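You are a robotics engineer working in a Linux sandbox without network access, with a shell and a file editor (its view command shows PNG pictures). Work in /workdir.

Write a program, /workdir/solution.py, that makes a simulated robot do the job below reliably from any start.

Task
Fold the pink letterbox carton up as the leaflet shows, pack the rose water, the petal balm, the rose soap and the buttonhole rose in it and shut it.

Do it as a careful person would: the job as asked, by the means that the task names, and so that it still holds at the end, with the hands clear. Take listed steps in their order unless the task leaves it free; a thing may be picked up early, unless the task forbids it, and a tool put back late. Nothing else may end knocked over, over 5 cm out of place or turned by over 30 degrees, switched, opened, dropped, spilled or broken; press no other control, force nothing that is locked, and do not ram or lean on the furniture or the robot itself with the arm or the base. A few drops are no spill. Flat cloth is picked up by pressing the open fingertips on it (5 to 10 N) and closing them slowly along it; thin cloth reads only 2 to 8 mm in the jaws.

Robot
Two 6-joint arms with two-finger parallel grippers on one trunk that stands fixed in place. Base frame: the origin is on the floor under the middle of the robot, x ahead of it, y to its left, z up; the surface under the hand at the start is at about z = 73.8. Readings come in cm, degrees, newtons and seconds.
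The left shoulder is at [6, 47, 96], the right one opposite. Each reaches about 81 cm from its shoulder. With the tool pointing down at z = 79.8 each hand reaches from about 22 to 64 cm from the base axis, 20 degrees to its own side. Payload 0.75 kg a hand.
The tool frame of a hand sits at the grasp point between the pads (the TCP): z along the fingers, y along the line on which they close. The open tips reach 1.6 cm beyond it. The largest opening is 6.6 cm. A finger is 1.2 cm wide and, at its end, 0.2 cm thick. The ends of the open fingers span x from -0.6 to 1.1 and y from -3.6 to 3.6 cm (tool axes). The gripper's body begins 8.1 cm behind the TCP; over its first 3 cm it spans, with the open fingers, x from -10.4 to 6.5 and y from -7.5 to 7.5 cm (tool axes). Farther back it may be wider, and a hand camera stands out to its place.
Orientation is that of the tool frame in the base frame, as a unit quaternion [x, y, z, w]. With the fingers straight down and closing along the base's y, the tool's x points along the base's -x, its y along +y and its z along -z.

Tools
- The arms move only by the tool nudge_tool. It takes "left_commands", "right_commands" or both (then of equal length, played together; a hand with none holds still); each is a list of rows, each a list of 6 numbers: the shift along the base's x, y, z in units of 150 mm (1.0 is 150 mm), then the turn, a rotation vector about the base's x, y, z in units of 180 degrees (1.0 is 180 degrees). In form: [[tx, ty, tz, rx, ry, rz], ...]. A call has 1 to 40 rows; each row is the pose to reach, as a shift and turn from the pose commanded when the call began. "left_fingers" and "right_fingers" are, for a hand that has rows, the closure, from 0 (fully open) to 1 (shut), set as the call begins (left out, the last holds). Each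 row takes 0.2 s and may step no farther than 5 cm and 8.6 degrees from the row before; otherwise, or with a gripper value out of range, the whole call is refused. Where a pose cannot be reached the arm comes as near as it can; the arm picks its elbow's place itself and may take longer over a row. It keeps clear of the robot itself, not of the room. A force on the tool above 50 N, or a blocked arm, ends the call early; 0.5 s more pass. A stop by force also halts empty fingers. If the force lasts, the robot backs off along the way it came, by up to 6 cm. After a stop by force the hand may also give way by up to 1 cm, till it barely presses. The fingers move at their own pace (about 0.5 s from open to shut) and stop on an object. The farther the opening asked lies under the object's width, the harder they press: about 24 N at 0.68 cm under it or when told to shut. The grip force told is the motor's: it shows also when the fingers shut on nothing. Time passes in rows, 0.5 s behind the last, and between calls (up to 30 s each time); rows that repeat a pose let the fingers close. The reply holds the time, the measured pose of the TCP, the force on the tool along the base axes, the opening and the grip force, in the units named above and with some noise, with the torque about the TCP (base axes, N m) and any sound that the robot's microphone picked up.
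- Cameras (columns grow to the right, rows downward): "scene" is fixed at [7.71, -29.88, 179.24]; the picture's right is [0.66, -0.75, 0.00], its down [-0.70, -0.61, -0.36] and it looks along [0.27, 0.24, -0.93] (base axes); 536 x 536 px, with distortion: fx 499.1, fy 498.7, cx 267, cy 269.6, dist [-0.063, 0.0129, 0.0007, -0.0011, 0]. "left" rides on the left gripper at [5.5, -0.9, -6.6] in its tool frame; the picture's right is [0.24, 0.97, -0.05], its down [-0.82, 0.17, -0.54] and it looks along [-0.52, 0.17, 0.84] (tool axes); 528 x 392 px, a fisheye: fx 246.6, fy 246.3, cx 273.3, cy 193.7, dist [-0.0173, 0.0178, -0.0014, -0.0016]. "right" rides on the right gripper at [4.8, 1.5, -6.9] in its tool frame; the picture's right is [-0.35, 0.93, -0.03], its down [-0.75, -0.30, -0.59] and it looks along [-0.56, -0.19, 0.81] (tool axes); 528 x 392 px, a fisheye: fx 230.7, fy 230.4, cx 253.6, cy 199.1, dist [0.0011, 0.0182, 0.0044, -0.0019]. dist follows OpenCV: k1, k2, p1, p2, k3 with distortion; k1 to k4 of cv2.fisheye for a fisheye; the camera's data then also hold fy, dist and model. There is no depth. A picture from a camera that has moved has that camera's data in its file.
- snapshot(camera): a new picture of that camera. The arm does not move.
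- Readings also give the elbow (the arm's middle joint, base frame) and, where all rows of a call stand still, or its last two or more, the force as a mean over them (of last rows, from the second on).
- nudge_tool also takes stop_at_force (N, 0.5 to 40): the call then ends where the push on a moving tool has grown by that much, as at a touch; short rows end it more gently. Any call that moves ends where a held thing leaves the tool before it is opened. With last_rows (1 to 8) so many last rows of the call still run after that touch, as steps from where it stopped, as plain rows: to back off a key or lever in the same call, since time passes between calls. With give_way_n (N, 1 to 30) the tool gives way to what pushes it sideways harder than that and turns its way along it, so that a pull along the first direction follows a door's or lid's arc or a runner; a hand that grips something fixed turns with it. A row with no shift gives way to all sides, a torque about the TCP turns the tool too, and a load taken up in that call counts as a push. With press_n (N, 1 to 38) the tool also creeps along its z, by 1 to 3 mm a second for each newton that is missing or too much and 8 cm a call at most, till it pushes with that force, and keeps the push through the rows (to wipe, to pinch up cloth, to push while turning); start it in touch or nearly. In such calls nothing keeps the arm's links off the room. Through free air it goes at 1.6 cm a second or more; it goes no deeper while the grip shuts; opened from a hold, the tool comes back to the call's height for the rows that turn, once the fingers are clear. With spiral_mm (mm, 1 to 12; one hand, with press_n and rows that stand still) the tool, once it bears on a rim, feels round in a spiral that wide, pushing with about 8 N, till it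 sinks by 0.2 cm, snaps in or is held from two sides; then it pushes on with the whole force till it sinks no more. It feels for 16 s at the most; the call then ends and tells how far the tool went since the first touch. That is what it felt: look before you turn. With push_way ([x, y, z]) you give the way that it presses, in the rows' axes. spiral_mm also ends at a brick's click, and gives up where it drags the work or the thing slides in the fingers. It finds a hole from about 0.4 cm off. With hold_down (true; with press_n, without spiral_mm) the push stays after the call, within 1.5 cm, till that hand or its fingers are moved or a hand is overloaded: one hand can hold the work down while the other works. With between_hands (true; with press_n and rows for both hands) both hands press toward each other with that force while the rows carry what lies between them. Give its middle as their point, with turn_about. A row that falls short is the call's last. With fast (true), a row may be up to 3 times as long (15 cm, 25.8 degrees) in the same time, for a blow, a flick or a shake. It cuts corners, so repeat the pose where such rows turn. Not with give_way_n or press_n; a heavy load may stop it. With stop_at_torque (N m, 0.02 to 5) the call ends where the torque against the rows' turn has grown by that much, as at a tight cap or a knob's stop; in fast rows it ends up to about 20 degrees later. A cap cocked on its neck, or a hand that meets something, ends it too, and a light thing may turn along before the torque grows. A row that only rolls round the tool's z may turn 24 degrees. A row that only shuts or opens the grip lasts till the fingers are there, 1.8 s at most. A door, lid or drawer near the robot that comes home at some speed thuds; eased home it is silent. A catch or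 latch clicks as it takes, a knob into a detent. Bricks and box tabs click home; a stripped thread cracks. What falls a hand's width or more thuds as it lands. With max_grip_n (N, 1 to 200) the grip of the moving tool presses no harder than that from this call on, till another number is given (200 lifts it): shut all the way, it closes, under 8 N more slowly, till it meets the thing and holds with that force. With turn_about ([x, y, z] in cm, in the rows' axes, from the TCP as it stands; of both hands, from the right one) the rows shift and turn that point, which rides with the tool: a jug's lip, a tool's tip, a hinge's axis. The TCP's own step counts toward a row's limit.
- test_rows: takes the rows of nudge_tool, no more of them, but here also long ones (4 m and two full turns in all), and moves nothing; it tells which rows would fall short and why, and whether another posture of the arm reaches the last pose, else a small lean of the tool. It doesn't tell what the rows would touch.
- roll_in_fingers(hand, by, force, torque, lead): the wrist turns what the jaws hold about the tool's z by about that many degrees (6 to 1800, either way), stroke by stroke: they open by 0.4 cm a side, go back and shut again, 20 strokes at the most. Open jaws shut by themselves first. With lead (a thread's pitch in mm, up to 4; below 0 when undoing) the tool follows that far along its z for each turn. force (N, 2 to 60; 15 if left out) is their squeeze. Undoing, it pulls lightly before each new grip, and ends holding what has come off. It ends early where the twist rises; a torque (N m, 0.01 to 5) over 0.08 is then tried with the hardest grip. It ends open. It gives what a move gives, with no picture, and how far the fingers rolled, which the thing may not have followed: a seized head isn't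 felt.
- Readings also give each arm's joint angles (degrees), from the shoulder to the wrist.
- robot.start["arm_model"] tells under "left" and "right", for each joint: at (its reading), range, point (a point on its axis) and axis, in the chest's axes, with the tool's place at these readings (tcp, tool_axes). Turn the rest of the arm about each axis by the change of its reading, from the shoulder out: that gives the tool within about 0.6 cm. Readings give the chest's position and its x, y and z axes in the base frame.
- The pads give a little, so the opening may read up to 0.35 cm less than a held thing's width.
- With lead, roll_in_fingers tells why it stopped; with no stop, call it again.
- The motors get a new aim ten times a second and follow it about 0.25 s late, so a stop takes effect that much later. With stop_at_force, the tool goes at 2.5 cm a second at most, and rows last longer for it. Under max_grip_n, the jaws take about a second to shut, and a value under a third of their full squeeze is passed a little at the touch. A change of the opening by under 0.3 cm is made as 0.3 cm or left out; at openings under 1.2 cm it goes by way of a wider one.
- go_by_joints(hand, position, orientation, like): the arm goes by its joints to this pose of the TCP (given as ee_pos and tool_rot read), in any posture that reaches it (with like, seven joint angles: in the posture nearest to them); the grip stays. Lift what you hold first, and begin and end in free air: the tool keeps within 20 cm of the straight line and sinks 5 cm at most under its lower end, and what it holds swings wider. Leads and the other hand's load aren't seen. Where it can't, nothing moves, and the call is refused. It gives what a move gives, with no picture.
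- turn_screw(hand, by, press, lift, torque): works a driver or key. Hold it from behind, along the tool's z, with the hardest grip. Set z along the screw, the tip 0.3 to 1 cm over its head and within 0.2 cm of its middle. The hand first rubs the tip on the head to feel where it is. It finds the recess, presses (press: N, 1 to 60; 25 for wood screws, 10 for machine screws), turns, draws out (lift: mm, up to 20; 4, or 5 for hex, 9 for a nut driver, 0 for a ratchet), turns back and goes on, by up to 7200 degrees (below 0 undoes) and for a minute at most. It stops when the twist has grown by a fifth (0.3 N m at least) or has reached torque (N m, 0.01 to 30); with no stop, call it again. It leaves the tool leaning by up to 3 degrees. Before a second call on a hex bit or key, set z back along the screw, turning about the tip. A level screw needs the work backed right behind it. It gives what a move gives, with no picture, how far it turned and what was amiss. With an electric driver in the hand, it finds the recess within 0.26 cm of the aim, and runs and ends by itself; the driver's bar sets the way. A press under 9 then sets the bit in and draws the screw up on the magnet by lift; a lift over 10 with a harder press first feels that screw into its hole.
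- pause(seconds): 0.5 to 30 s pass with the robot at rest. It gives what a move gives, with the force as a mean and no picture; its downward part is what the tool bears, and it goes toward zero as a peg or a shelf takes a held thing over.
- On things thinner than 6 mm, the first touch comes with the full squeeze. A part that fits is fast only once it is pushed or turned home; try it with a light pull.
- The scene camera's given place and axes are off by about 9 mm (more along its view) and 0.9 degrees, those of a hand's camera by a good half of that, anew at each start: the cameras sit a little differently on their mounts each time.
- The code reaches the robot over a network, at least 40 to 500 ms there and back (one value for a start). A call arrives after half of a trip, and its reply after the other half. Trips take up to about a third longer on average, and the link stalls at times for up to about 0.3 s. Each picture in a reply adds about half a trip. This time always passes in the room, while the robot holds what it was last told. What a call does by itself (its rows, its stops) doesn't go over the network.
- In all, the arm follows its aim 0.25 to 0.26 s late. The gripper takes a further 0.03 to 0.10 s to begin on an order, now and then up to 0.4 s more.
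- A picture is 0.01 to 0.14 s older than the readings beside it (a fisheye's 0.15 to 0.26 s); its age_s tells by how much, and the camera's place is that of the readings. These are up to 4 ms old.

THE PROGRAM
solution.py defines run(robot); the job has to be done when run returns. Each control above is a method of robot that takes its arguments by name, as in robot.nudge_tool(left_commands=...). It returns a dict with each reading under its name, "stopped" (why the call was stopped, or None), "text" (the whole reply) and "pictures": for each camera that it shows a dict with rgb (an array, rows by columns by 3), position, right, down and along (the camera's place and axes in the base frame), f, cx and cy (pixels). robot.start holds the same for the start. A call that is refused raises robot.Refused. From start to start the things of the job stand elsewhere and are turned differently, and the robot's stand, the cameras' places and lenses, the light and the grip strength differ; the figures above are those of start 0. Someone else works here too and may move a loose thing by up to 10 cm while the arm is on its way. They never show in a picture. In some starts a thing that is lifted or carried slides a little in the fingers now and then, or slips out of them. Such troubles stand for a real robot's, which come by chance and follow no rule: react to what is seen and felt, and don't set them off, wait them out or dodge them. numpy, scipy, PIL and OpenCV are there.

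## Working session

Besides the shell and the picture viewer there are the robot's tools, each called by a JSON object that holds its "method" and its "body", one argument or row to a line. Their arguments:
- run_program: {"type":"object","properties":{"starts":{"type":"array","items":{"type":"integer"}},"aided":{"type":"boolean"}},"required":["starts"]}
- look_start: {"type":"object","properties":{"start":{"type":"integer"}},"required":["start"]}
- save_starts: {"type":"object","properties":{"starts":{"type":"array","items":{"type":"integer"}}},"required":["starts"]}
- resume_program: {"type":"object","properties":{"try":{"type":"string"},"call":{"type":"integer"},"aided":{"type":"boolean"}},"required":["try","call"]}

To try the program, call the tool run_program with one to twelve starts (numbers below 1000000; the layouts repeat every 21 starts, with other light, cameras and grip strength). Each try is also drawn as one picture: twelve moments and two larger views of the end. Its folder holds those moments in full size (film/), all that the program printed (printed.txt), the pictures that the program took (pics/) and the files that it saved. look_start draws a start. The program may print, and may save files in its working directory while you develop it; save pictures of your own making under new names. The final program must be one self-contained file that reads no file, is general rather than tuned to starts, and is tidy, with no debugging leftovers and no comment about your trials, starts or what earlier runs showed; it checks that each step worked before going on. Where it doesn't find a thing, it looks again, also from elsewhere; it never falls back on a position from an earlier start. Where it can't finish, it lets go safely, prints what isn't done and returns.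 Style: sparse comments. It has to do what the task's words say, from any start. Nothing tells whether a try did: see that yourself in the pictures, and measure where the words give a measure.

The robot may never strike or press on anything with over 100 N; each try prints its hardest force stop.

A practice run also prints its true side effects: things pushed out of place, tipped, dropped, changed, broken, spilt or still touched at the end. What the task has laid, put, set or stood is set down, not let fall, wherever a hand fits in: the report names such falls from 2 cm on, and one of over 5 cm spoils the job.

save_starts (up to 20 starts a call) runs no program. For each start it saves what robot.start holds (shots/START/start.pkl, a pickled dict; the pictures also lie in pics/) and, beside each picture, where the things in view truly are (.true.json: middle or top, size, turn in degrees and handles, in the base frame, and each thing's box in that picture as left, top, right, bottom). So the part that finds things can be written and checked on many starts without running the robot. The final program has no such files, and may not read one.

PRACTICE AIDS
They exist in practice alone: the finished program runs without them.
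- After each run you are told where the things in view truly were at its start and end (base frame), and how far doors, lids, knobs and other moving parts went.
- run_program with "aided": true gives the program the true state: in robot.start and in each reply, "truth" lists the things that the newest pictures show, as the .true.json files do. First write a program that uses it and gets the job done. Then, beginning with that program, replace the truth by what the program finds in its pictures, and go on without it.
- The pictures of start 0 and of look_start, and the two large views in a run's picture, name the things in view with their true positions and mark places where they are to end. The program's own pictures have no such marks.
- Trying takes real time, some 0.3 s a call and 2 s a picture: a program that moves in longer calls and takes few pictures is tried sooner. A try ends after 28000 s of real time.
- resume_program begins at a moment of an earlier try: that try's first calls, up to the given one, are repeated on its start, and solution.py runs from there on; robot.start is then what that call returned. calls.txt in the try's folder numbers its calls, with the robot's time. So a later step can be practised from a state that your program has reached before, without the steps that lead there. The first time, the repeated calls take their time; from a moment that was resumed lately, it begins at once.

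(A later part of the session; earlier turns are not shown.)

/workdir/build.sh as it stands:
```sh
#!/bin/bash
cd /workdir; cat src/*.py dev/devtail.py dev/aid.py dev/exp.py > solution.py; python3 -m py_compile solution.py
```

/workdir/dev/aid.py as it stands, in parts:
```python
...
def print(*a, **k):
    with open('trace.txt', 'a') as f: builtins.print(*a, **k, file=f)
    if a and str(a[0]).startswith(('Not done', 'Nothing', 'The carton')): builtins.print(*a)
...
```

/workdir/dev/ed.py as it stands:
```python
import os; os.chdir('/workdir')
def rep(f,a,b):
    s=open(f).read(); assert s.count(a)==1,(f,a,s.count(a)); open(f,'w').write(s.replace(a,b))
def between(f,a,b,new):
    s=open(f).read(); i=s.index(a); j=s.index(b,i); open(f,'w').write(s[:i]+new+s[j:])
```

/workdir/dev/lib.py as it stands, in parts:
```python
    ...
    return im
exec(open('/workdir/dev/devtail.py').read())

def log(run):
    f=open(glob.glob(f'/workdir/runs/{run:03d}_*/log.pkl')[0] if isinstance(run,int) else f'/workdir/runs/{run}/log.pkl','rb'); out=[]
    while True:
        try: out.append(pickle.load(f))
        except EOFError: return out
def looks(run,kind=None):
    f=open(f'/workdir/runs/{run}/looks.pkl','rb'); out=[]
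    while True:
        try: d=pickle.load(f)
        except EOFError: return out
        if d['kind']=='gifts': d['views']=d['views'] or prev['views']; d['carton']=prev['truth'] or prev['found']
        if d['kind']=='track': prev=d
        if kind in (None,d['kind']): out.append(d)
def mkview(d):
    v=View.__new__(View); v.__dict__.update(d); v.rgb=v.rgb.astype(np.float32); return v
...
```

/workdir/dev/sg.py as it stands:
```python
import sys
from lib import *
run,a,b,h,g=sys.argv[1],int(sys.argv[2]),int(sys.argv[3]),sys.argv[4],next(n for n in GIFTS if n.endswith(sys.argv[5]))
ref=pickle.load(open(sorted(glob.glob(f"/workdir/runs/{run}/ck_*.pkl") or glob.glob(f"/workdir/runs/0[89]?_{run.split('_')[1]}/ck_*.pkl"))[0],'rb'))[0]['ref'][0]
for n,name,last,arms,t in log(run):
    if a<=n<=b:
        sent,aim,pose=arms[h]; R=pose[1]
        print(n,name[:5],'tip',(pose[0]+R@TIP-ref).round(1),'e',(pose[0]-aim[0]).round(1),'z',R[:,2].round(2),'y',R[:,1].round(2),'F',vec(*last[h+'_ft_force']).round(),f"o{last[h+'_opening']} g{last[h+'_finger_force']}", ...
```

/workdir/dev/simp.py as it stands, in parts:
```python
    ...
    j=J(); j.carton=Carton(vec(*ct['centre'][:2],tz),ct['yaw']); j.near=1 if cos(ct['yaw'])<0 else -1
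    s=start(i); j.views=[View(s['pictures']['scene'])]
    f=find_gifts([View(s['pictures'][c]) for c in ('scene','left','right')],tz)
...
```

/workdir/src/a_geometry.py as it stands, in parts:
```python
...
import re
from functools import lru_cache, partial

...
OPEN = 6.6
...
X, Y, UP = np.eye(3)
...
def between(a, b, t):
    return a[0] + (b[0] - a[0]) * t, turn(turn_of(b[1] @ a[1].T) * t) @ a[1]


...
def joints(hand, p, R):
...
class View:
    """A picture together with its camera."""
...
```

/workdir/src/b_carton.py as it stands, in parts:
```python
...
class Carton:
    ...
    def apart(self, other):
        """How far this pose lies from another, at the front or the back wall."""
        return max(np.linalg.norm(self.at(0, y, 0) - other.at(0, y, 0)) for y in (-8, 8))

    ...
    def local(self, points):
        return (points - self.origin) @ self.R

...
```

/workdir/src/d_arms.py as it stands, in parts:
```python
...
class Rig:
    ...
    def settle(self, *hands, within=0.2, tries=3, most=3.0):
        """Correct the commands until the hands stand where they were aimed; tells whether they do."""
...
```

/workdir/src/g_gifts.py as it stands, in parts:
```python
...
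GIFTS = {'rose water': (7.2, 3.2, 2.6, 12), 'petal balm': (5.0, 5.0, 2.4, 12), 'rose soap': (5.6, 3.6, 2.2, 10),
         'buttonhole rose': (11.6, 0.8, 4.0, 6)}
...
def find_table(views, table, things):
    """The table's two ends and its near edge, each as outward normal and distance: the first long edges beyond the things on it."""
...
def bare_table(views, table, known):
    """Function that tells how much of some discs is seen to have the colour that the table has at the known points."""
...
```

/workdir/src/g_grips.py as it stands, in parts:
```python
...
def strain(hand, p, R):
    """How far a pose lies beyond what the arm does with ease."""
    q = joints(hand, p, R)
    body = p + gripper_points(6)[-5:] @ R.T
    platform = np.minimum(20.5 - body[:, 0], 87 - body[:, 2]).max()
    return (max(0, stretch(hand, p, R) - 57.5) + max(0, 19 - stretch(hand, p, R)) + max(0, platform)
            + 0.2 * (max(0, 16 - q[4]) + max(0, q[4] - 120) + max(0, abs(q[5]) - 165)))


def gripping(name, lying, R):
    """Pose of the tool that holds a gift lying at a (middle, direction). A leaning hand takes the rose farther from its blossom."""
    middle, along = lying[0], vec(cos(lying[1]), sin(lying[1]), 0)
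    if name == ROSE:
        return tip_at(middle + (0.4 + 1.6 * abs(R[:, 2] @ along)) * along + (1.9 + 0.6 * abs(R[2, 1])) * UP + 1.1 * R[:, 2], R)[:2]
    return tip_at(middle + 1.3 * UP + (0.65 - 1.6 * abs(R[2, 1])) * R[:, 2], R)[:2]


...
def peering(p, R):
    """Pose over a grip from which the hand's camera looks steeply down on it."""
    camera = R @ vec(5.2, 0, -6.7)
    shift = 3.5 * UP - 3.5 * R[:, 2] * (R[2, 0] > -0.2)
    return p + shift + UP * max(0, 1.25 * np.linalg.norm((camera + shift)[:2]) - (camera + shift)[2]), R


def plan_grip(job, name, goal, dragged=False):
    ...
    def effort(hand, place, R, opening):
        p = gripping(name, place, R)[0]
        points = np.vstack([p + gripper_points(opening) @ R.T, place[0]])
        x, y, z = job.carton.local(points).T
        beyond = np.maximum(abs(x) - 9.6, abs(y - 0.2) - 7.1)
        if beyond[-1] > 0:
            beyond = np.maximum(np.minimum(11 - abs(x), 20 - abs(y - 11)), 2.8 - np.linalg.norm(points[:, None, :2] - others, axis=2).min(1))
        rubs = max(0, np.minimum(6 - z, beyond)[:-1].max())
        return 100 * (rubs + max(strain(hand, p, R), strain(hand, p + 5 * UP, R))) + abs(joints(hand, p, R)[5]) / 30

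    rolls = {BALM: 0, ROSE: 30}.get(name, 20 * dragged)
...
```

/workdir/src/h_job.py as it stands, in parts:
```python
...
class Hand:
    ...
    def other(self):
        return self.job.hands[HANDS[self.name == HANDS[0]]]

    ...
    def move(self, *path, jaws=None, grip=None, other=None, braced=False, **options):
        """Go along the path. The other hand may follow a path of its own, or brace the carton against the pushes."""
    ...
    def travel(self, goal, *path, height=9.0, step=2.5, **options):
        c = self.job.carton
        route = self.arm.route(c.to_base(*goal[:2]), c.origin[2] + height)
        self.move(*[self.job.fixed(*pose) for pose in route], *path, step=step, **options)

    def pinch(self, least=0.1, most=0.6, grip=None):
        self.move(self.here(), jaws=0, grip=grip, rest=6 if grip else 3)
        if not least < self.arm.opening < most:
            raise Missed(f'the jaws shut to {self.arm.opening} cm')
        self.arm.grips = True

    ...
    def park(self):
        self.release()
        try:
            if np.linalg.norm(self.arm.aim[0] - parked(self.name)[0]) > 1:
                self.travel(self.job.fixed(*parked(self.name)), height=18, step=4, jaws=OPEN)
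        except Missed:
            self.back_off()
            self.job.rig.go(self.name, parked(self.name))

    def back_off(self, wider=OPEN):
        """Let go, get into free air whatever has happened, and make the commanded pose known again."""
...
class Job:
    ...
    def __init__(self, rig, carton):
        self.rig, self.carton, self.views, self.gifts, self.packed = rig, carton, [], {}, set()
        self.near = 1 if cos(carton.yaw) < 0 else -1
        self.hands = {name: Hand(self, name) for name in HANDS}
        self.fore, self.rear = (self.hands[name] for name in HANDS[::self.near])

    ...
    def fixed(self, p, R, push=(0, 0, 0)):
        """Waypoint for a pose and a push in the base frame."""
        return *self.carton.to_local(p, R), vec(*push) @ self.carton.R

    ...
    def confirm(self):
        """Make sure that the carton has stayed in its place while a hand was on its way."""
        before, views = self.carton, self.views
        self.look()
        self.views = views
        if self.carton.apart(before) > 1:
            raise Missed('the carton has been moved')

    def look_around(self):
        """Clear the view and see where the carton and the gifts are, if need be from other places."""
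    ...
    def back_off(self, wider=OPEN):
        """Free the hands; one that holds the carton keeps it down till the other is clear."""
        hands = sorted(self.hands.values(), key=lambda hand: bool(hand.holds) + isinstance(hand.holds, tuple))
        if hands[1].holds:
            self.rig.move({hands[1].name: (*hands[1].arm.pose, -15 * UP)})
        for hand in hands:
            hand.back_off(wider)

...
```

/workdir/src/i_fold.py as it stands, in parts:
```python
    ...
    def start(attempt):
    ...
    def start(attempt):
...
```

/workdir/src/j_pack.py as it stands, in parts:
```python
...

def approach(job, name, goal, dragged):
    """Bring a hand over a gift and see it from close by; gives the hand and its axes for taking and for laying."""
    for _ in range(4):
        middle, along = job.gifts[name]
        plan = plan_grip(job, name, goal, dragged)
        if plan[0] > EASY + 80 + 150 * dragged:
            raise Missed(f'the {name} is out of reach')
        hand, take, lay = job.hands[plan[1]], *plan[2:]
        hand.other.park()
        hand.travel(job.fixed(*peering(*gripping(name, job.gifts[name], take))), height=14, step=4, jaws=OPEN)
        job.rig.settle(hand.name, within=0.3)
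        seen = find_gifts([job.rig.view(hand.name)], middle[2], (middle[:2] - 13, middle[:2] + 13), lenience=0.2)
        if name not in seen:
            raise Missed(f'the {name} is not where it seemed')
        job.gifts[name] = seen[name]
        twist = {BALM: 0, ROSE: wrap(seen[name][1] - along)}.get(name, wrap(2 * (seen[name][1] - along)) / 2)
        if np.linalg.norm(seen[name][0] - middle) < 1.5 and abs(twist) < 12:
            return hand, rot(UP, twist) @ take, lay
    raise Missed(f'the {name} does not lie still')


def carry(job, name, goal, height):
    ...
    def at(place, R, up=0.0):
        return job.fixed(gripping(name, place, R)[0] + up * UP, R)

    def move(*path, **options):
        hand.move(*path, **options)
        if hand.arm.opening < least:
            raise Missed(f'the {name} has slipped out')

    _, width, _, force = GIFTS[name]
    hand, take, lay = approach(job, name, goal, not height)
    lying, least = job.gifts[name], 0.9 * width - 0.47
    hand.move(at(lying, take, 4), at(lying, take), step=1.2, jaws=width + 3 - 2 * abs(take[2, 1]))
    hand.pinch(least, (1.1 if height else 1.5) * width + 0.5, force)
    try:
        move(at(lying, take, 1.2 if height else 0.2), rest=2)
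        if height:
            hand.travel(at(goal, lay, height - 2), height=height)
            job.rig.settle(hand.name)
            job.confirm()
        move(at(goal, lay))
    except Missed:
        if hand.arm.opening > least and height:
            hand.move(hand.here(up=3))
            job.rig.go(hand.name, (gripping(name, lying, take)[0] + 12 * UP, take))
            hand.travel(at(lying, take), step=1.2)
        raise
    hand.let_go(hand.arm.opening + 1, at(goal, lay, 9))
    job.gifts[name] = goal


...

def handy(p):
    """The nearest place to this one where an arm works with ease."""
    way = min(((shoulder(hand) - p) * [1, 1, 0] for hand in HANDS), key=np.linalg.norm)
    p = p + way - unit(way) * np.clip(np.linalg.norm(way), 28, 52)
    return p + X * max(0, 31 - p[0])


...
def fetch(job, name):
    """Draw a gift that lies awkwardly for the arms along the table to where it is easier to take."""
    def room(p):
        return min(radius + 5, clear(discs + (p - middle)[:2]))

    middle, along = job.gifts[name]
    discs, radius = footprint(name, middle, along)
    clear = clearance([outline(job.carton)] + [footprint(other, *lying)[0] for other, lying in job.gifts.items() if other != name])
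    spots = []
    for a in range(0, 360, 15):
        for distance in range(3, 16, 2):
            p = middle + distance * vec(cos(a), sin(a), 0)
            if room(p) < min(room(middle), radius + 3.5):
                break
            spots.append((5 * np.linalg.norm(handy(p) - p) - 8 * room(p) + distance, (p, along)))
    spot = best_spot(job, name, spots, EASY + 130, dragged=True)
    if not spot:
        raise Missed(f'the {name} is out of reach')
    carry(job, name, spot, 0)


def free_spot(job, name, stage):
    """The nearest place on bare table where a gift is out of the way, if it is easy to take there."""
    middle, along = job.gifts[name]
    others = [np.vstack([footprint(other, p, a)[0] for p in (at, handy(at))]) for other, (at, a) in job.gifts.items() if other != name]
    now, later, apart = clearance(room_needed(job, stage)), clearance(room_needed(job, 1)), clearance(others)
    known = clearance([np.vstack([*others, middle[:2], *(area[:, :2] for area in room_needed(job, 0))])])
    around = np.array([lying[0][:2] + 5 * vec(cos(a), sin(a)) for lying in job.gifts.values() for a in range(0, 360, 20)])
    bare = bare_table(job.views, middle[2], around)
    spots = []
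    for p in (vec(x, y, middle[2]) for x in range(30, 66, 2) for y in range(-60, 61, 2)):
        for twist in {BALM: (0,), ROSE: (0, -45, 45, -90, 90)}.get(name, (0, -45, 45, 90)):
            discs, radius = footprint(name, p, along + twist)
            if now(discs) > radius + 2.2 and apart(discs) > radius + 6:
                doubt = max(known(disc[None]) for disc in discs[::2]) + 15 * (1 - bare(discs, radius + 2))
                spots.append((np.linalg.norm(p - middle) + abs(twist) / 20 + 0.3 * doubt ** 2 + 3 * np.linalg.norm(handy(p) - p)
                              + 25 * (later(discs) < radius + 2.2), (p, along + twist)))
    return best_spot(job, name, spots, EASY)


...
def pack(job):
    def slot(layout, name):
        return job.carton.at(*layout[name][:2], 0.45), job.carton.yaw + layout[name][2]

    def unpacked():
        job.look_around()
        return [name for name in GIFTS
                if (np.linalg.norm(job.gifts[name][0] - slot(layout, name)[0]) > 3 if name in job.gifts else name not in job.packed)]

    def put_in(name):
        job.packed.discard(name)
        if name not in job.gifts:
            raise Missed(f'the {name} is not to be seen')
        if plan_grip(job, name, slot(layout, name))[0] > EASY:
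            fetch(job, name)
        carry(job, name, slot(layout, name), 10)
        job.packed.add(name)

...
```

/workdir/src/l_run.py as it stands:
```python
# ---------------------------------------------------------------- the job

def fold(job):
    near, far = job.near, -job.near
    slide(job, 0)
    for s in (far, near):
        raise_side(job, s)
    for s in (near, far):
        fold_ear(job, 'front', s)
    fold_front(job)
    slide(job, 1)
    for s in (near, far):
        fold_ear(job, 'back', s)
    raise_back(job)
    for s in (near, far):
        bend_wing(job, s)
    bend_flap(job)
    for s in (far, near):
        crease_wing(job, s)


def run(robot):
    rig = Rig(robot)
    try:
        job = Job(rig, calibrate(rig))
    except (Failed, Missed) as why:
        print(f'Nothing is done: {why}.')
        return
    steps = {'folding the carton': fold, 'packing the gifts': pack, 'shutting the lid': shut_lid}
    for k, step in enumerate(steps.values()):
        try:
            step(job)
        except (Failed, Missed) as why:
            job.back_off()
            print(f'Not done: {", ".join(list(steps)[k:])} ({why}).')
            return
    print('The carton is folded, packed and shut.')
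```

```bash
cd /workdir && python3 - <<'P'
import sys; sys.path.insert(0,'/workdir/dev')
from ed import *
f='src/j_pack.py'
rep(f,'''def handy(p):''','''def margin(job):
    """Function that tells how far points lie inside the table's edges."""
    edges = find_table(job.views, job.carton.origin[2], np.array([job.carton.origin] + [lying[0] for lying in job.gifts.values()])[:, :2])
    return lambda points: min(far - (points @ out).max() for out, far in edges)


def handy(p):''')
rep(f,"return min(radius + 5, clear(discs + (p - middle)[:2]))","return min(radius + 5, clear(discs + (p - middle)[:2]), inside(discs + (p - middle)[:2]) + 2)")
rep(f,"""    spots = []
    for a in range(0, 360, 15):""","""    inside, spots = margin(job), []
    for a in range(0, 360, 15):""")
rep(f,"""    bare = bare_table(job.views, middle[2], around)
    spots = []
""","""    bare, inside, spots = bare_table(job.views, middle[2], around), margin(job), []
""")
rep(f,"and apart(discs) > radius + 6:","and apart(discs) > radius + 6 and inside(discs) > radius + 1:")
P
grep -v "GIFT ERR" runs/088_start6/trace.txt | head -12 | cut -c1-220; cd dev; export OMP_NUM_THREADS=1 OPENBLAS_NUM_THREADS=1;  python3 - <<'P'
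from lib import *
L=log('088_start6'); k=0
for n,name,last,arms,t in L:
    if any('out of reach' in x for x in last):
        sent,aim,pose=arms['left']; print(n,[(x,v) for x,v in last.items() if 'out of reach' in x]); print('aim',aim[0].round(1),aim[1].T.round(2),joints('left',*aim).round(),'\npose',pose[0].round(1),pose[1].T.round(2),joints('left',*pose).round(), last['left_elbow']); k+=1
        if k==2: break
P
```

```text
cal 20 [1.8 1.8 2.8] (array([-0.01,  0.37, 74.83]), np.float64(0.13688092842721744))
  [52]  soap at [33.5 18.7] 28 err [-0.2  0. ]
  !! 53 {'left hand out of reach, approached as far as the arm can': "row 2 (row 2: the arm would meet the robot's body; short by 1.0 cm and 0.0 degrees)"}
  WHY 53 the arm would meet the robot's body
make room: the arm would meet the robot's body
  [67]  soap at [33.5 18.7] 28 err [-0.2  0. ]
  !! 68 {'left hand out of reach, approached as far as the arm can': "row 2 (row 2: the arm would meet the robot's body; short by 1.0 cm and 0.0 degrees)"}
  WHY 68 the arm would meet the robot's body
make room: the arm would meet the robot's body
  [82]  soap at [33.5 18.7] 28 err [-0.2  0. ]
  !! 83 {'left hand out of reach, approached as far as the arm can': "row 2 (row 2: the arm would meet the robot's body; short by 1.1 cm and 0.0 degrees)"}
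  WHY 83 the arm would meet the robot's body
53 [('left hand out of reach, approached as far as the arm can', "row 2 (row 2: the arm would meet the robot's body; short by 1.0 cm and 0.0 degrees)")]
aim [32.8 18.3 76.7] [[ 0.68  0.36  0.64]
 [ 0.47 -0.88  0.  ]
 [ 0.57  0.3  -0.77]] [-66.  35. 113.  55.  51.  43.] 
pose [31.5 17.4 82.1] [[ 0.67  0.37  0.64]
 [ 0.47 -0.88  0.01]
 [ 0.57  0.3  -0.77]] [-68.  27. 113.  49.  57.  50.] [13.22, 29.98, 120.41]
68 [('left hand out of reach, approached as far as the arm can', "row 2 (row 2: the arm would meet the robot's body; short by 1.0 cm and 0.0 degrees)")]
aim [32.8 18.3 76.7] [[ 0.68  0.36  0.64]
 [ 0.47 -0.88 -0.  ]
 [ 0.57  0.3  -0.77]] [-66.  35. 113.  55.  51.  43.] 
pose [31.5 17.5 82.1] [[ 0.67  0.37  0.64]
 [ 0.47 -0.88  0.01]
 [ 0.57  0.3  -0.77]] [-68.  26. 113.  49.  57.  50.] [13.2, 30.0, 120.37]
```

```bash
cd /workdir && python3 - <<'P'
import sys; sys.path.insert(0,'/workdir/dev')
from ed import *
f='src/g_grips.py'
rep(f,"np.minimum(20.5 - body[:, 0], 87 - body[:, 2])","np.minimum(21.5 - body[:, 0], 87 - body[:, 2])")
rep(f,"""        return 100 * (rubs + max(strain(hand, p, R), strain(hand, p + 5 * UP, R))) + abs(joints(hand, p, R)[5]) / 30
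""","""        failures = sum(np.trace(R.T @ tried) > 2.95 for *who, tried in job.failed_grips if who == [name, hand])
        return 100 * (rubs + max(strain(hand, *pose) for pose in ((p, R), (p + 5 * UP, R), peering(p, R)))) + 15 * failures + abs(joints(hand, p, R)[5]) / 30
""")
f='src/h_job.py'
rep(f,"""        self.rig, self.carton, self.views, self.gifts, self.packed = rig, carton, [], {}, set()
""","""        self.rig, self.carton, self.views = rig, carton, []
        self.gifts, self.packed, self.failed_grips = {}, set(), []
""")
f='src/j_pack.py'
rep(f,"""        hand.other.park()
        hand.travel(job.fixed(*peering(*gripping(name, job.gifts[name], take))), height=14, step=4, jaws=OPEN)
""","""        hand.other.park()
        with attempting(job, name, hand, take):
            hand.travel(job.fixed(*peering(*gripping(name, job.gifts[name], take))), height=14, step=4, jaws=OPEN)
""")
rep(f,"def approach(",'''@contextmanager
def attempting(job, name, hand, take):
    """Remember a grip that fails, so that another is preferred next time."""
    try:
        yield
    except Missed:
        job.failed_grips.append((name, hand.name, take))
        raise


def approach(''')
between(f,"    hand.move(at(lying, take, 4), at(lying, take), step=1.2","    except Missed:\n        if hand.arm.opening","""    try:
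        with attempting(job, name, hand, take):
            hand.move(at(lying, take, 4), at(lying, take), step=1.2, jaws=width + 3 - 2 * abs(take[2, 1]))
            hand.pinch(least, (1.1 if height else 1.5) * width + 0.5, force)
            move(at(lying, take, 1.2 if height else 0.2), rest=2)
            if height:
                hand.travel(at(goal, lay, height - 2), height=height)
                job.rig.settle(hand.name)
                job.confirm()
            move(at(goal, lay))
""")
rep(f,"        if hand.arm.opening > least and height:","        if hand.arm.grips and hand.arm.opening > least and height:")
rep('src/a_geometry.py',"from functools","from contextlib import contextmanager\nfrom functools")
rep('dev/simp.py',"j.views=[View(s['pictures']['scene'])]","""j.views=[View(start(i+21*(i in (8,9,14,6))+42*(i==17))['pictures'][c]) for c in ('scene','left','right')]; j.failed_grips=[]
    for fn in sorted(glob.glob(f'/workdir/runs/*_start{i}/looks.pkl'),reverse=True):
        L=[d for d in looks(fn.split('/')[3],'gifts') if len(d['views'])==3 and d['n']<60] if int(fn.split('/')[3][:3])>=77 else []
        if L: j.views=[mkview(v) for v in L[0]['views']]; break""")
P
cd dev; export OMP_NUM_THREADS=1 OPENBLAS_NUM_THREADS=1; (python3 simp.py 0 1 2 3 4 5 6 7 8 9 10 > /tmp/s1 2>&1 &  python3 simp.py 11 12 13 14 15 16 17 18 19 20 > /tmp/s2 2>&1; wait); cat /tmp/s1 /tmp/s2
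```

```text
0 c[33. -1.] 143: balmA[58 20]>[54 30](11l) soapA[45 26]>[46 34](3l) roseB[ 46 -42]>[ 40 -46](3r) | ater(29r) balm(10l) soap(2l) rose(3r) 5s
1 c[43. 27.] 154: balmA[ 36 -21]>[ 54 -34](2r) roseA[ 60 -16]>[ 62 -22](26r) | ater(2l) balm(29r) soap(28l) rose(52r) 4s
2 c[43.  1.] 142: balmA[45 27]>[52 32](3l) roseA[ 43 -36]>[ 52 -36](3r) | ater(4l) balm(10l) soap(29r) rose(5r) 3s
3 c[ 36. -15.] 149: aterA[44 21]>[52 30](2l) balmA[33 21]>[32 30](2l) | ater(2l) balm(10l) soapF[ 24 -54]>[ 31 -59](77r) soap(29r) rose(4r) 16s
4 c[46.  5.] 179: balmA[42 28]>[34 32](1l) roseA[ 51 -31]>[ 54 -36](16r) | ater(3l) balm(10l) soap(29r) rose(5r) 3s
5 c[47. 16.] -176: balmA[ 42 -27]>[ 56 -32](3r) roseF[ 68 -11]>[ 60 -24](142r) roseA[ 60 -24]>[ 64 -22](26r) | ater(2l) balm(32r) soap(29l) rose(53r) 20s
6 c[ 43. -16.] -5: soapF[34 18]>[33 23](41l) soapA[34 23]>[34 32](4l) soapB[34 32]>[30 36](3l) | aterF[68 18]>[60 31](89l) ater(20l) balm(22r) soap(3l) rose(10r) 18s
7 c[ 41. -15.] -11: balmA[34 30]>[50 38](1l) aterB[56 28]>[56 30](3l) | ater(20l) balm(11l) soap(13r) rose(2r) 3s
8 c[ 45. -16.] 42: | ater(6r) balmF[71 19]>[60 29](54l) balm(10l) soap(18l) rose(13r) 3s
9 c[43. -3.] 163: balmB[ 46 -41]>[ 50 -44](0r) | ater(3l) balm(27r) soap(28l) rose(5r) 2s
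10 c[43. -1.] 153: aterA[41 27]>[34 32](4l) soapA[63 21]>[54 32](28l) | ater(3l) balm(27r) soap(32l) rose(4r) 4s
11 c[48.  3.] 172: aterB[ 35 -35]>[ 34 -42](1r) | ater(29r) balm(70l) soap(2l) rose(2r) 2s
12 c[42.  8.] 175: roseA[ 54 -24]>[ 52 -34](2r) | ater(9r) balm(10l) soap(28l) rose(12r) 2s
13 c[42.  4.] -169: balmA[59 28]>[52 30](2l) roseA[ 58 -31]>[ 56 -34](2r) aterB[ 43 -36]>[ 42 -44](3r) | ater(9r) balm(10l) soap(29l) rose(4r) 4s
14 c[42.  0.] -178: balmA[63 26]>[54 30](16l) roseB[ 39 -37]>[ 52 -38](32r) | ater(2l) balm(10l) soap(30r) rose(5r) 4s
15 c[42. -0.] -159: aterA[38 30]>[32 30](1l) | ater(2l) balm(10l) soap(27r) rose(4r) 2s
16 c[42.  2.] 180: balmA[34 27]>[32 30](1l) roseA[ 55 -30]>[ 52 -36](17r) | ater(12r) balm(10l) soapF[65 32]>[55 32](20l) soap(30l) rose(4r) 4s
17 c[41. -1.] 161: balmA[45 23]>[32 30](3l) roseB[ 55 -31]>[ 52 -36](11r) | aterF[66 28]>[55 33](35l) ater(30l) balm(10l) soap(13r) rose(2r) 5s
18 c[43.  5.] 168: aterA[54 25]>[56 32](3l) balmA[47 34]>[46 36](2l) soapB[ 41 -41]>[ 50 -36](4r) | ater(48l) balm(10l) soap(11r) rose(2r) 5s
19 c[43.  4.] -179: balmA[51 27]>[54 34](1l) soapA[ 37 -31]>[ 50 -42](79r) roseA[ 49 -33]>[ 58 -32](2r) | ater(3l) balm(10l) soap(29r) rose(6r) 7s
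20 c[47. 13.] 165: soapA[34 30]>[34 36](6l) | ater(30r) balm(10l) soap(4l) rose(3r) 2s
```

```bash
cd /workdir/dev; export OMP_NUM_THREADS=1 OPENBLAS_NUM_THREADS=1; python3 sg.py 088_start1 545 553 left soap | cut -c1-170;  python3 sg.py 088_start1 649 664 left soap | cut -c1-170; grep -n "slipped" -B3 -A3 ../runs/088_start3/trace.txt | cut -c1-150
```

```text
545 nudge tip [40.1 62.1  0.8] e [0.1 0.  0.1] z [ 0.01  0.   -1.  ] y [-0.6  0.8  0. ] F [1. 1. 3.] o6.59 g0.2 [39.7, 62.1, 75.7] -145.0 0 
546 nudge tip [40.1 62.   0.7] e [ 0.1 -0.   0. ] z [ 0.01  0.   -1.  ] y [-0.6  0.8  0. ] F [-0. -0.  2.] o3.29 g7.6 [39.8, 61.9, 75.7] -145.0 0 
547 nudge tip [40.  61.9  2.1] e [-0.  -0.1  0.2] z [ 0.  0. -1.] y [-0.59  0.8  -0.  ] F [-1. -0. -6.] o3.28 g9.2 [39.7, 61.9, 77.1] -145.0 0 
548 nudge tip [38.2 23.7  9. ] e [ 0.8 19.4 -0.2] z [-0.11  0.07 -0.99] y [ 0.85  0.53 -0.06] F [-6.  6.  1.] o3.28 g9.4 [38.3, 23.6, 84.1] 120.0 7 
549 nudge tip [37.8  4.3  8.9] e [ 0.1  0.  -0.2] z [ 0.  0. -1.] y [ 0.99 -0.12  0.  ] F [-8. 10. -0.] o3.28 g9.9 [38.0, 4.3, 84.0] 82.0 1 
553 nudge tip [37.7  4.2  1. ] e [-0.1 -0.  -0.1] z [ 0.  0. -1.] y [ 0.99 -0.12  0.  ] F [ 1. -0.  6.] o3.28 g9.7 [37.9, 4.3, 76.1] 82.0 1 
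649 nudge tip [37.5  2.2  7.4] e [-0.   0.1 -0. ] z [-0.22 -0.34 -0.91] y [-0.83  0.56 -0.  ] F [ 1. -2.  3.] o6.58 g0.0 [37.9, 4.3, 76.0] 82.0 0 
651 nudge tip [37.5  3.7 12.4] e [ 0.1 -0.5  4.7] z [-0.1  -0.12 -0.99] y [ 0.68  0.72 -0.16] F [-9. 11. -2.] o6.58 g0.0 [37.9, 4.3, 76.0] 82.0 0 
652 nudge tip [37.7  4.5  7.6] e [-0.   0.1 -0.1] z [ 0.  0. -1.] y [ 0.98 -0.18  0.  ] F [ 1. -1.  2.] o6.58 g0.2 [37.9, 4.3, 76.0] 82.0 0 
654 nudge tip [37.8  4.2  0.6] e [ 0.  0. -0.] z [ 0.01 -0.   -1.  ] y [ 0.98 -0.17  0.01] F [ 3. -3.  4.] o6.57 g0.0 [37.3, 4.5, 76.0] 82.0 0 
655 nudge tip [37.6  4.2  0.4] e [-0.1  0.1 -0.3] z [ 0.    0.01 -1.  ] y [ 0.98 -0.17  0.  ] F [0. 1. 2.] o3.28 g9.4 [37.8, 4.3, 76.0] 81.0 0 
656 nudge tip [37.5  4.3  1.4] e [-0.2  0.2 -0.4] z [-0.01  0.01 -1.  ] y [ 0.98 -0.17 -0.01] F [-1.  0. -4.] o3.28 g9.7 [37.7, 4.4, 77.1] 81.0 1 
657 nudge tip [37.9  4.4  9. ] e [ 0.1  0.1 -0.1] z [ 0.  0. -1.] y [ 0.99 -0.11  0.  ] F [ 1. -0. -5.] o3.28 g9.0 [38.1, 4.4, 84.6] 84.0 0 
661 nudge tip [37.9  4.3  1. ] e [ 0.   0.  -0.1] z [ 0.  0. -1.] y [ 0.99 -0.11  0.  ] F [ 1. -2.  2.] o3.28 g9.7 [38.1, 4.4, 76.7] 85.0 0 
662 nudge tip [38.   4.4 10. ] e [ 0.1  0.1 -0.1] z [ 0.  0. -1.] y [ 0.99 -0.11  0.  ] F [ 0.  0. -4.] o4.27 g0.1 [38.1, 4.4, 76.0] 85.0 0 
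663 nudge tip [38.1  4.5  9.8] e [ 0.1  0.1 -0.2] z [ 0.  0. -1.] y [ 0.99 -0.1   0.  ] F [  9. -12.  -1.] o4.27 g0.0 [38.1, 4.4, 76.0] 85.0 0 
664 nudge tip [38.1  4.6  9.8] e [ 0.1  0.2 -0.2] z [ 0.  0. -1.] y [ 1.  -0.1  0. ] F [ 3. -4. -3.] o6.27 g0.1 [38.1, 4.4, 76.0] 85.0 0 
```

```bash
cd /workdir && python3 - <<'P'
import sys; sys.path.insert(0,'/workdir/dev')
from ed import *
f='src/j_pack.py'
between(f,"    def unpacked():","    def put_in(name):","""    def lies_in(name):
        if name not in job.gifts:
            return name in job.packed
        middle = job.gifts[name][0]
        return (abs(job.carton.local(middle)[:2]) < [9.5, 7.5]).all() if name in job.packed else np.linalg.norm(middle - slot(layout, name)[0]) < 1.5

    def unpacked():
        job.look_around()
        return [name for name in GIFTS if not lies_in(name)]

""")
f='src/l_run.py'
rep(f,"""            job.back_off()
            print(f'Not done: {", ".join(list(steps)[k:])} ({why}).')
""","""            print(f'Not done: {", ".join(list(steps)[k:])} ({why}).')
            with suppress(Missed):
                job.back_off()
""")
rep('src/a_geometry.py',"import contextmanager","import contextmanager, suppress")
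P
./build.sh
```

```text
(no output)
```

{"method": "run_program", "body": {
  "starts": [107,109,113,114,115,116,117,118,119,120,122,123],
  "aided": true
}}

```text
start 107: the program ran to its end; ended at 1011 s after 425 calls; force stops 0; side effects: none; picture: runs/098_start107/film.png
truly, at the start (base frame, cm): pink letterbox carton middle [42.8, 0.6, 74.7], turned 142.0 degrees; rose water middle [31.5, 31.8, 75.8], turned -146.0 degrees; pink letterbox carton inside top [42.7, 0.5, 74.9], turned 142.0 degrees; petal balm middle [44.8, 26.7, 75.7], turned 89.0 degrees; rose soap middle [26.9, -43.3, 75.6], turned 26.0 degrees; buttonhole rose middle [43.1, -35.9, 77.1], turned -128.0 degrees; pink letterbox carton right side middle [32.7, 8.5, 74.7], turned to 0.0 degrees (shut 90.0, open 0.0); pink letterbox carton right front ear middle [39.3, 17.0, 74.7], turned to -0.0 degrees (shut 90.0, open 0.0); pink letterbox carton lid middle [29.9, -16.1, 74.7], turned to 0.0 degrees (shut 90.0, open 0.0); pink letterbox carton back wall middle [36.2, -8.0, 74.7], turned to -0.0 degrees (shut 90.0, open 0.0); pink letterbox carton left lid wing middle [39.0, -23.5, 74.7], turned to 0.0 degrees (shut 90.0, open 0.0); pink letterbox carton lid flap middle [23.9, -23.9, 74.7], turned to 0.0 degrees (shut 90.0, open 0.0); pink letterbox carton right lid wing middle [20.4, -9.2, 74.7], turned to 0.0 degrees (shut 90.0, open 0.0); pink letterbox carton left back ear middle [46.4, -15.7, 74.7], turned to 0.0 degrees (shut 90.0, open 0.0); pink letterbox carton right back ear middle [26.1, -0.1, 74.7], turned to 0.0 degrees (shut 90.0, open 0.0); pink letterbox carton front wall middle [49.4, 9.2, 74.7], turned to -0.0 degrees (shut 90.0, open 0.0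)
truly, at the end (base frame, cm): pink letterbox carton middle [42.0, 0.4, 74.7], turned 172.0 degrees; pink letterbox carton wall top middle [43.1, 8.2, 80.0], turned to 91.7 degrees (shut 90.0, open 0.0); pink letterbox carton front wall middle [43.1, 8.5, 77.4], turned to 89.5 degrees (shut 90.0, open 0.0); pink letterbox carton lid flap middle [43.0, 7.4, 77.8], turned to 87.6 degrees (shut 90.0, open 0.0); pink letterbox carton inner wall middle [43.0, 7.8, 77.4], turned to 87.5 degrees (shut 90.0, open 0.0); pink letterbox carton back wall middle [40.9, -7.8, 77.4], turned to 87.7 degrees (shut 90.0, open 0.0); pink letterbox carton lid middle [41.9, -0.3, 80.0], turned to 92.2 degrees (shut 90.0, open 0.0); pink letterbox carton right lid wing middle [32.6, 1.4, 78.0], turned to 96.0 degrees (shut 90.0, open 0.0); pink letterbox carton left side middle [52.1, -1.0, 77.4], turned to 89.8 degrees (shut 90.0, open 0.0); pink letterbox carton right side middle [31.9, 1.8, 77.4], turned to 89.7 degrees (shut 90.0, open 0.0); leaflet middle [74.4, -13.1, 87.8], turned -110.0 degrees
truly, parts that move: pink letterbox carton right side turns from 90 (shut) to 0 (open) degrees: 0 at the start, 0 to 159.7 on the way, 89.7 at the end; pink letterbox carton right front ear turns from 90 (shut) to 0 (open) degrees: -0 at the start, -66.8 to 148.2 on the way, 89.6 at the end; pink letterbox carton lid turns from 90 (shut) to 0 (open) degrees: 0 at the start, -0.2 to 92.2 on the way, 92.2 at the end; pink letterbox carton back wall turns from 90 (shut) to 0 (open) degrees: -0 at the start, -0.3 to 90.5 on the way, 87.7 at the end; pink letterbox carton left lid wing turns from 90 (shut) to 0 (open) degrees: 0 at the start, 0 to 167.5 on the way, 96.6 at the end; pink letterbox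 carton lid flap turns from 90 (shut) to 0 (open) degrees: 0 at the start, -18.5 to 121.6 on the way, 87.6 at the end; pink letterbox carton right lid wing turns from 90 (shut) to 0 (open) degrees: 0 at the start, -0.1 to 166.7 on the way, 96 at the end; pink letterbox carton left back ear turns from 90 (shut) to 0 (open) degrees: 0 at the start, -67.3 to 162.1 on the way, 93.2 at the end
The carton is folded, packed and shut.

start 109: the program ran to its end; ended at 1101 s after 483 calls; force stops 0; side effects: none; picture: runs/098_start109/film.png
truly, at the start (base frame, cm): pink letterbox carton middle [46.2, 5.0, 75.1], turned 179.0 degrees; rose water middle [35.2, 42.7, 76.1], turned -135.0 degrees; pink letterbox carton inside top [46.2, 4.9, 75.2], turned 179.0 degrees; petal balm middle [41.8, 27.6, 76.1], turned -15.0 degrees; rose soap middle [38.8, -44.6, 76.0], turned -132.0 degrees; buttonhole rose middle [50.9, -31.4, 77.5], turned -83.0 degrees; pink letterbox carton right front ear middle [33.6, 16.1, 75.1], turned to -0.0 degrees (shut 90.0, open 0.0); pink letterbox carton right side middle [33.4, 5.3, 75.1], turned to 0.0 degrees (shut 90.0, open 0.0); pink letterbox carton front wall middle [46.4, 15.8, 75.1], turned to -0.0 degrees (shut 90.0, open 0.0); pink letterbox carton wall top middle [46.5, 18.8, 75.1], turned to -0.0 degrees (shut 90.0, open 0.0); pink letterbox carton inner wall middle [46.6, 21.8, 75.1], turned to -0.0 degrees (shut 90.0, open 0.0); pink letterbox carton right lid wing middle [34.0, -16.2, 75.1], turned to 0.0 degrees (shut 90.0, open 0.0); pink letterbox carton right back ear middle [33.2, -5.4, 75.1], turned to 0.0 degrees (shut 90.0, open 0.0); pink letterbox carton lid middle [45.7, -16.1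, 75.1], turned to 0.0 degrees (shut 90.0, open 0.0); pink letterbox carton back wall middle [46.0, -5.8, 75.1], turned to -0.0 degrees (shut 90.0, open 0.0); pink letterbox carton lid flap middle [45.5, -25.9, 75.1], turned to 0.0 degrees (shut 90.0, open 0.0)
truly, at the end (base frame, cm): pink letterbox carton wall top middle [43.6, 9.5, 80.4], turned to 91.8 degrees (shut 90.0, open 0.0); pink letterbox carton front wall middle [43.6, 9.9, 77.7], turned to 89.5 degrees (shut 90.0, open 0.0); pink letterbox carton inner wall middle [43.5, 9.2, 77.7], turned to 87.5 degrees (shut 90.0, open 0.0); pink letterbox carton lid flap middle [43.5, 8.7, 77.9], turned to 86.5 degrees (shut 90.0, open 0.0); pink letterbox carton back wall middle [42.0, -6.5, 77.7], turned to 87.7 degrees (shut 90.0, open 0.0); pink letterbox carton lid middle [42.7, 1.0, 80.2], turned to 93.2 degrees (shut 90.0, open 0.0); pink letterbox carton left side middle [52.9, 0.7, 77.7], turned to 89.7 degrees (shut 90.0, open 0.0); pink letterbox carton right lid wing middle [33.2, 2.3, 78.2], turned to 93.3 degrees (shut 90.0, open 0.0); pink letterbox carton right side middle [32.7, 2.7, 77.7], turned to 89.7 degrees (shut 90.0, open 0.0); leaflet middle [78.3, 5.5, 88.2], turned -95.0 degrees
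truly, parts that move: pink letterbox carton right front ear turns from 90 (shut) to 0 (open) degrees: -0 at the start, -65.1 to 147.4 on the way, 89.6 at the end; pink letterbox carton right side turns from 90 (shut) to 0 (open) degrees: 0 at the start, 0 to 158.9 on the way, 89.7 at the end; pink letterbox carton front wall turns from 90 (shut) to 0 (open) degrees: -0 at the start, -0 to 90.5 on the way, 89.5 at the end; pink letterbox carton wall top turns from 90 (shut) to 0 (open) degrees: -0 at the start, -0 to 98.2 on the way, 91.8 at the end; pink letterbox carton inner wall turns from 90 (shut) to 0 (open) degrees: -0 at the start, -0.2 to 104.8 on the way, 87.5 at the end; pink letterbox carton right lid wing turns from 90 (shut) to 0 (open) degrees: 0 at the start, 0 to 162.7 on the way, 93.3 at the end; pink letterbox carton right back ear turns from 90 (shut) to 0 (open) degrees: 0 at the start, -71.8 to 154.7 on the way, 89.4 at the end; pink letterbox carton lid turns from 90 (shut) to 0 (open) degrees: 0 at the start, -0.1 to 93.2 on the way, 93.2 at the end
The carton is folded, packed and shut.

start 113: the program ran to its end; ended at 1022 s after 413 calls; force stops 0; side effects: none; picture: runs/098_start113/film.png
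truly, at the start (base frame, cm): pink letterbox carton middle [44.7, -16.4, 75.0], turned 42.0 degrees; rose water middle [30.3, -37.9, 76.1], turned -108.0 degrees; pink letterbox carton inside top [44.6, -16.2, 75.1], turned 42.0 degrees; petal balm middle [71.2, 18.6, 76.1], turned -24.0 degrees; rose soap middle [54.5, 38.4, 76.0], turned 159.0 degrees; buttonhole rose middle [41.5, -48.6, 77.4], turned -125.0 degrees; pink letterbox carton right lid wing middle [39.1, 7.4, 75.0], turned to 0.0 degrees (shut 90.0, open 0.0); pink letterbox carton lid middle [30.6, -0.7, 75.0], turned to -0.0 degrees (shut 90.0, open 0.0); pink letterbox carton lid flap middle [24.0, 6.6, 75.0], turned to -0.0 degrees (shut 90.0, open 0.0); pink letterbox carton right back ear middle [47.0, 0.2, 75.0], turned to 0.0 degrees (shut 90.0, open 0.0); pink letterbox carton back wall middle [37.5, -8.3, 75.0], turned to -0.0 degrees (shut 90.0, open 0.0); pink letterbox carton left lid wing middle [21.6, -8.3, 75.0], turned to 0.0 degrees (shut 90.0, open 0.0); pink letterbox carton left front ear middle [42.4, -32.9, 75.0], turned to -0.0 degrees (shut 90.0, open 0.0); pink letterbox carton left back ear middle [28.0, -16.9, 75.0], turned to 0.0 degrees (shut 90.0, open 0.0); pink letterbox carton right side middle [54.2, -7.8, 75.0], turned to -0.0 degrees (shut 90.0, open 0.0); pink letterbox carton wall top middle [54.0, -26.6, 75.0], turned to -0.0 degrees (shut 90.0, open 0.0)
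truly, at the end (base frame, cm): pink letterbox carton wall top middle [43.6, -8.2, 80.3], turned to 91.3 degrees (shut 90.0, open 0.0); pink letterbox carton front wall middle [43.6, -8.5, 77.6], turned to 89.5 degrees (shut 90.0, open 0.0); pink letterbox carton inner wall middle [43.5, -7.8, 77.6], turned to 87.9 degrees (shut 90.0, open 0.0); pink letterbox carton lid flap middle [43.5, -7.4, 77.5], turned to 85.5 degrees (shut 90.0, open 0.0); pink letterbox carton back wall middle [41.6, 7.8, 77.6], turned to 87.8 degrees (shut 90.0, open 0.0); pink letterbox carton lid middle [42.6, 0.3, 80.0], turned to 94.2 degrees (shut 90.0, open 0.0); pink letterbox carton right side middle [52.7, 0.8, 77.6], turned to 89.6 degrees (shut 90.0, open 0.0); pink letterbox carton left lid wing middle [33.1, -1.1, 77.9], turned to 94.5 degrees (shut 90.0, open 0.0); pink letterbox carton left side middle [32.5, -1.6, 77.6], turned to 89.7 degrees (shut 90.0, open 0.0); leaflet middle [81.4, -26.6, 88.1], turned -91.0 degrees
truly, parts that move: pink letterbox carton right lid wing turns from 90 (shut) to 0 (open) degrees: 0 at the start, 0 to 170.1 on the way, 98 at the end; pink letterbox carton lid turns from 90 (shut) to 0 (open) degrees: -0 at the start, -0.1 to 94.2 on the way, 94.2 at the end; pink letterbox carton lid flap turns from 90 (shut) to 0 (open) degrees: -0 at the start, -18.2 to 122.1 on the way, 85.5 at the end; pink letterbox carton right back ear turns from 90 (shut) to 0 (open) degrees: 0 at the start, -69 to 150.1 on the way, 89.5 at the end; pink letterbox carton back wall turns from 90 (shut) to 0 (open) degrees: -0 at the start, -0.2 to 90.4 on the way, 87.8 at the end; pink letterbox carton left lid wing turns from 90 (shut) to 0 (open) degrees: 0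 at the start, 0 to 164.5 on the way, 94.5 at the end; pink letterbox carton left front ear turns from 90 (shut) to 0 (open) degrees: -0 at the start, -67.5 to 148.6 on the way, 89.6 at the end; pink letterbox carton left back ear turns from 90 (shut) to 0 (open) degrees: 0 at the start, -74.4 to 155.4 on the way, 89.5 at the end
The carton is folded, packed and shut.

start 114: the program ran to its end; ended at 1048 s after 390 calls; force stops 0; side effects: none; picture: runs/098_start114/film.png
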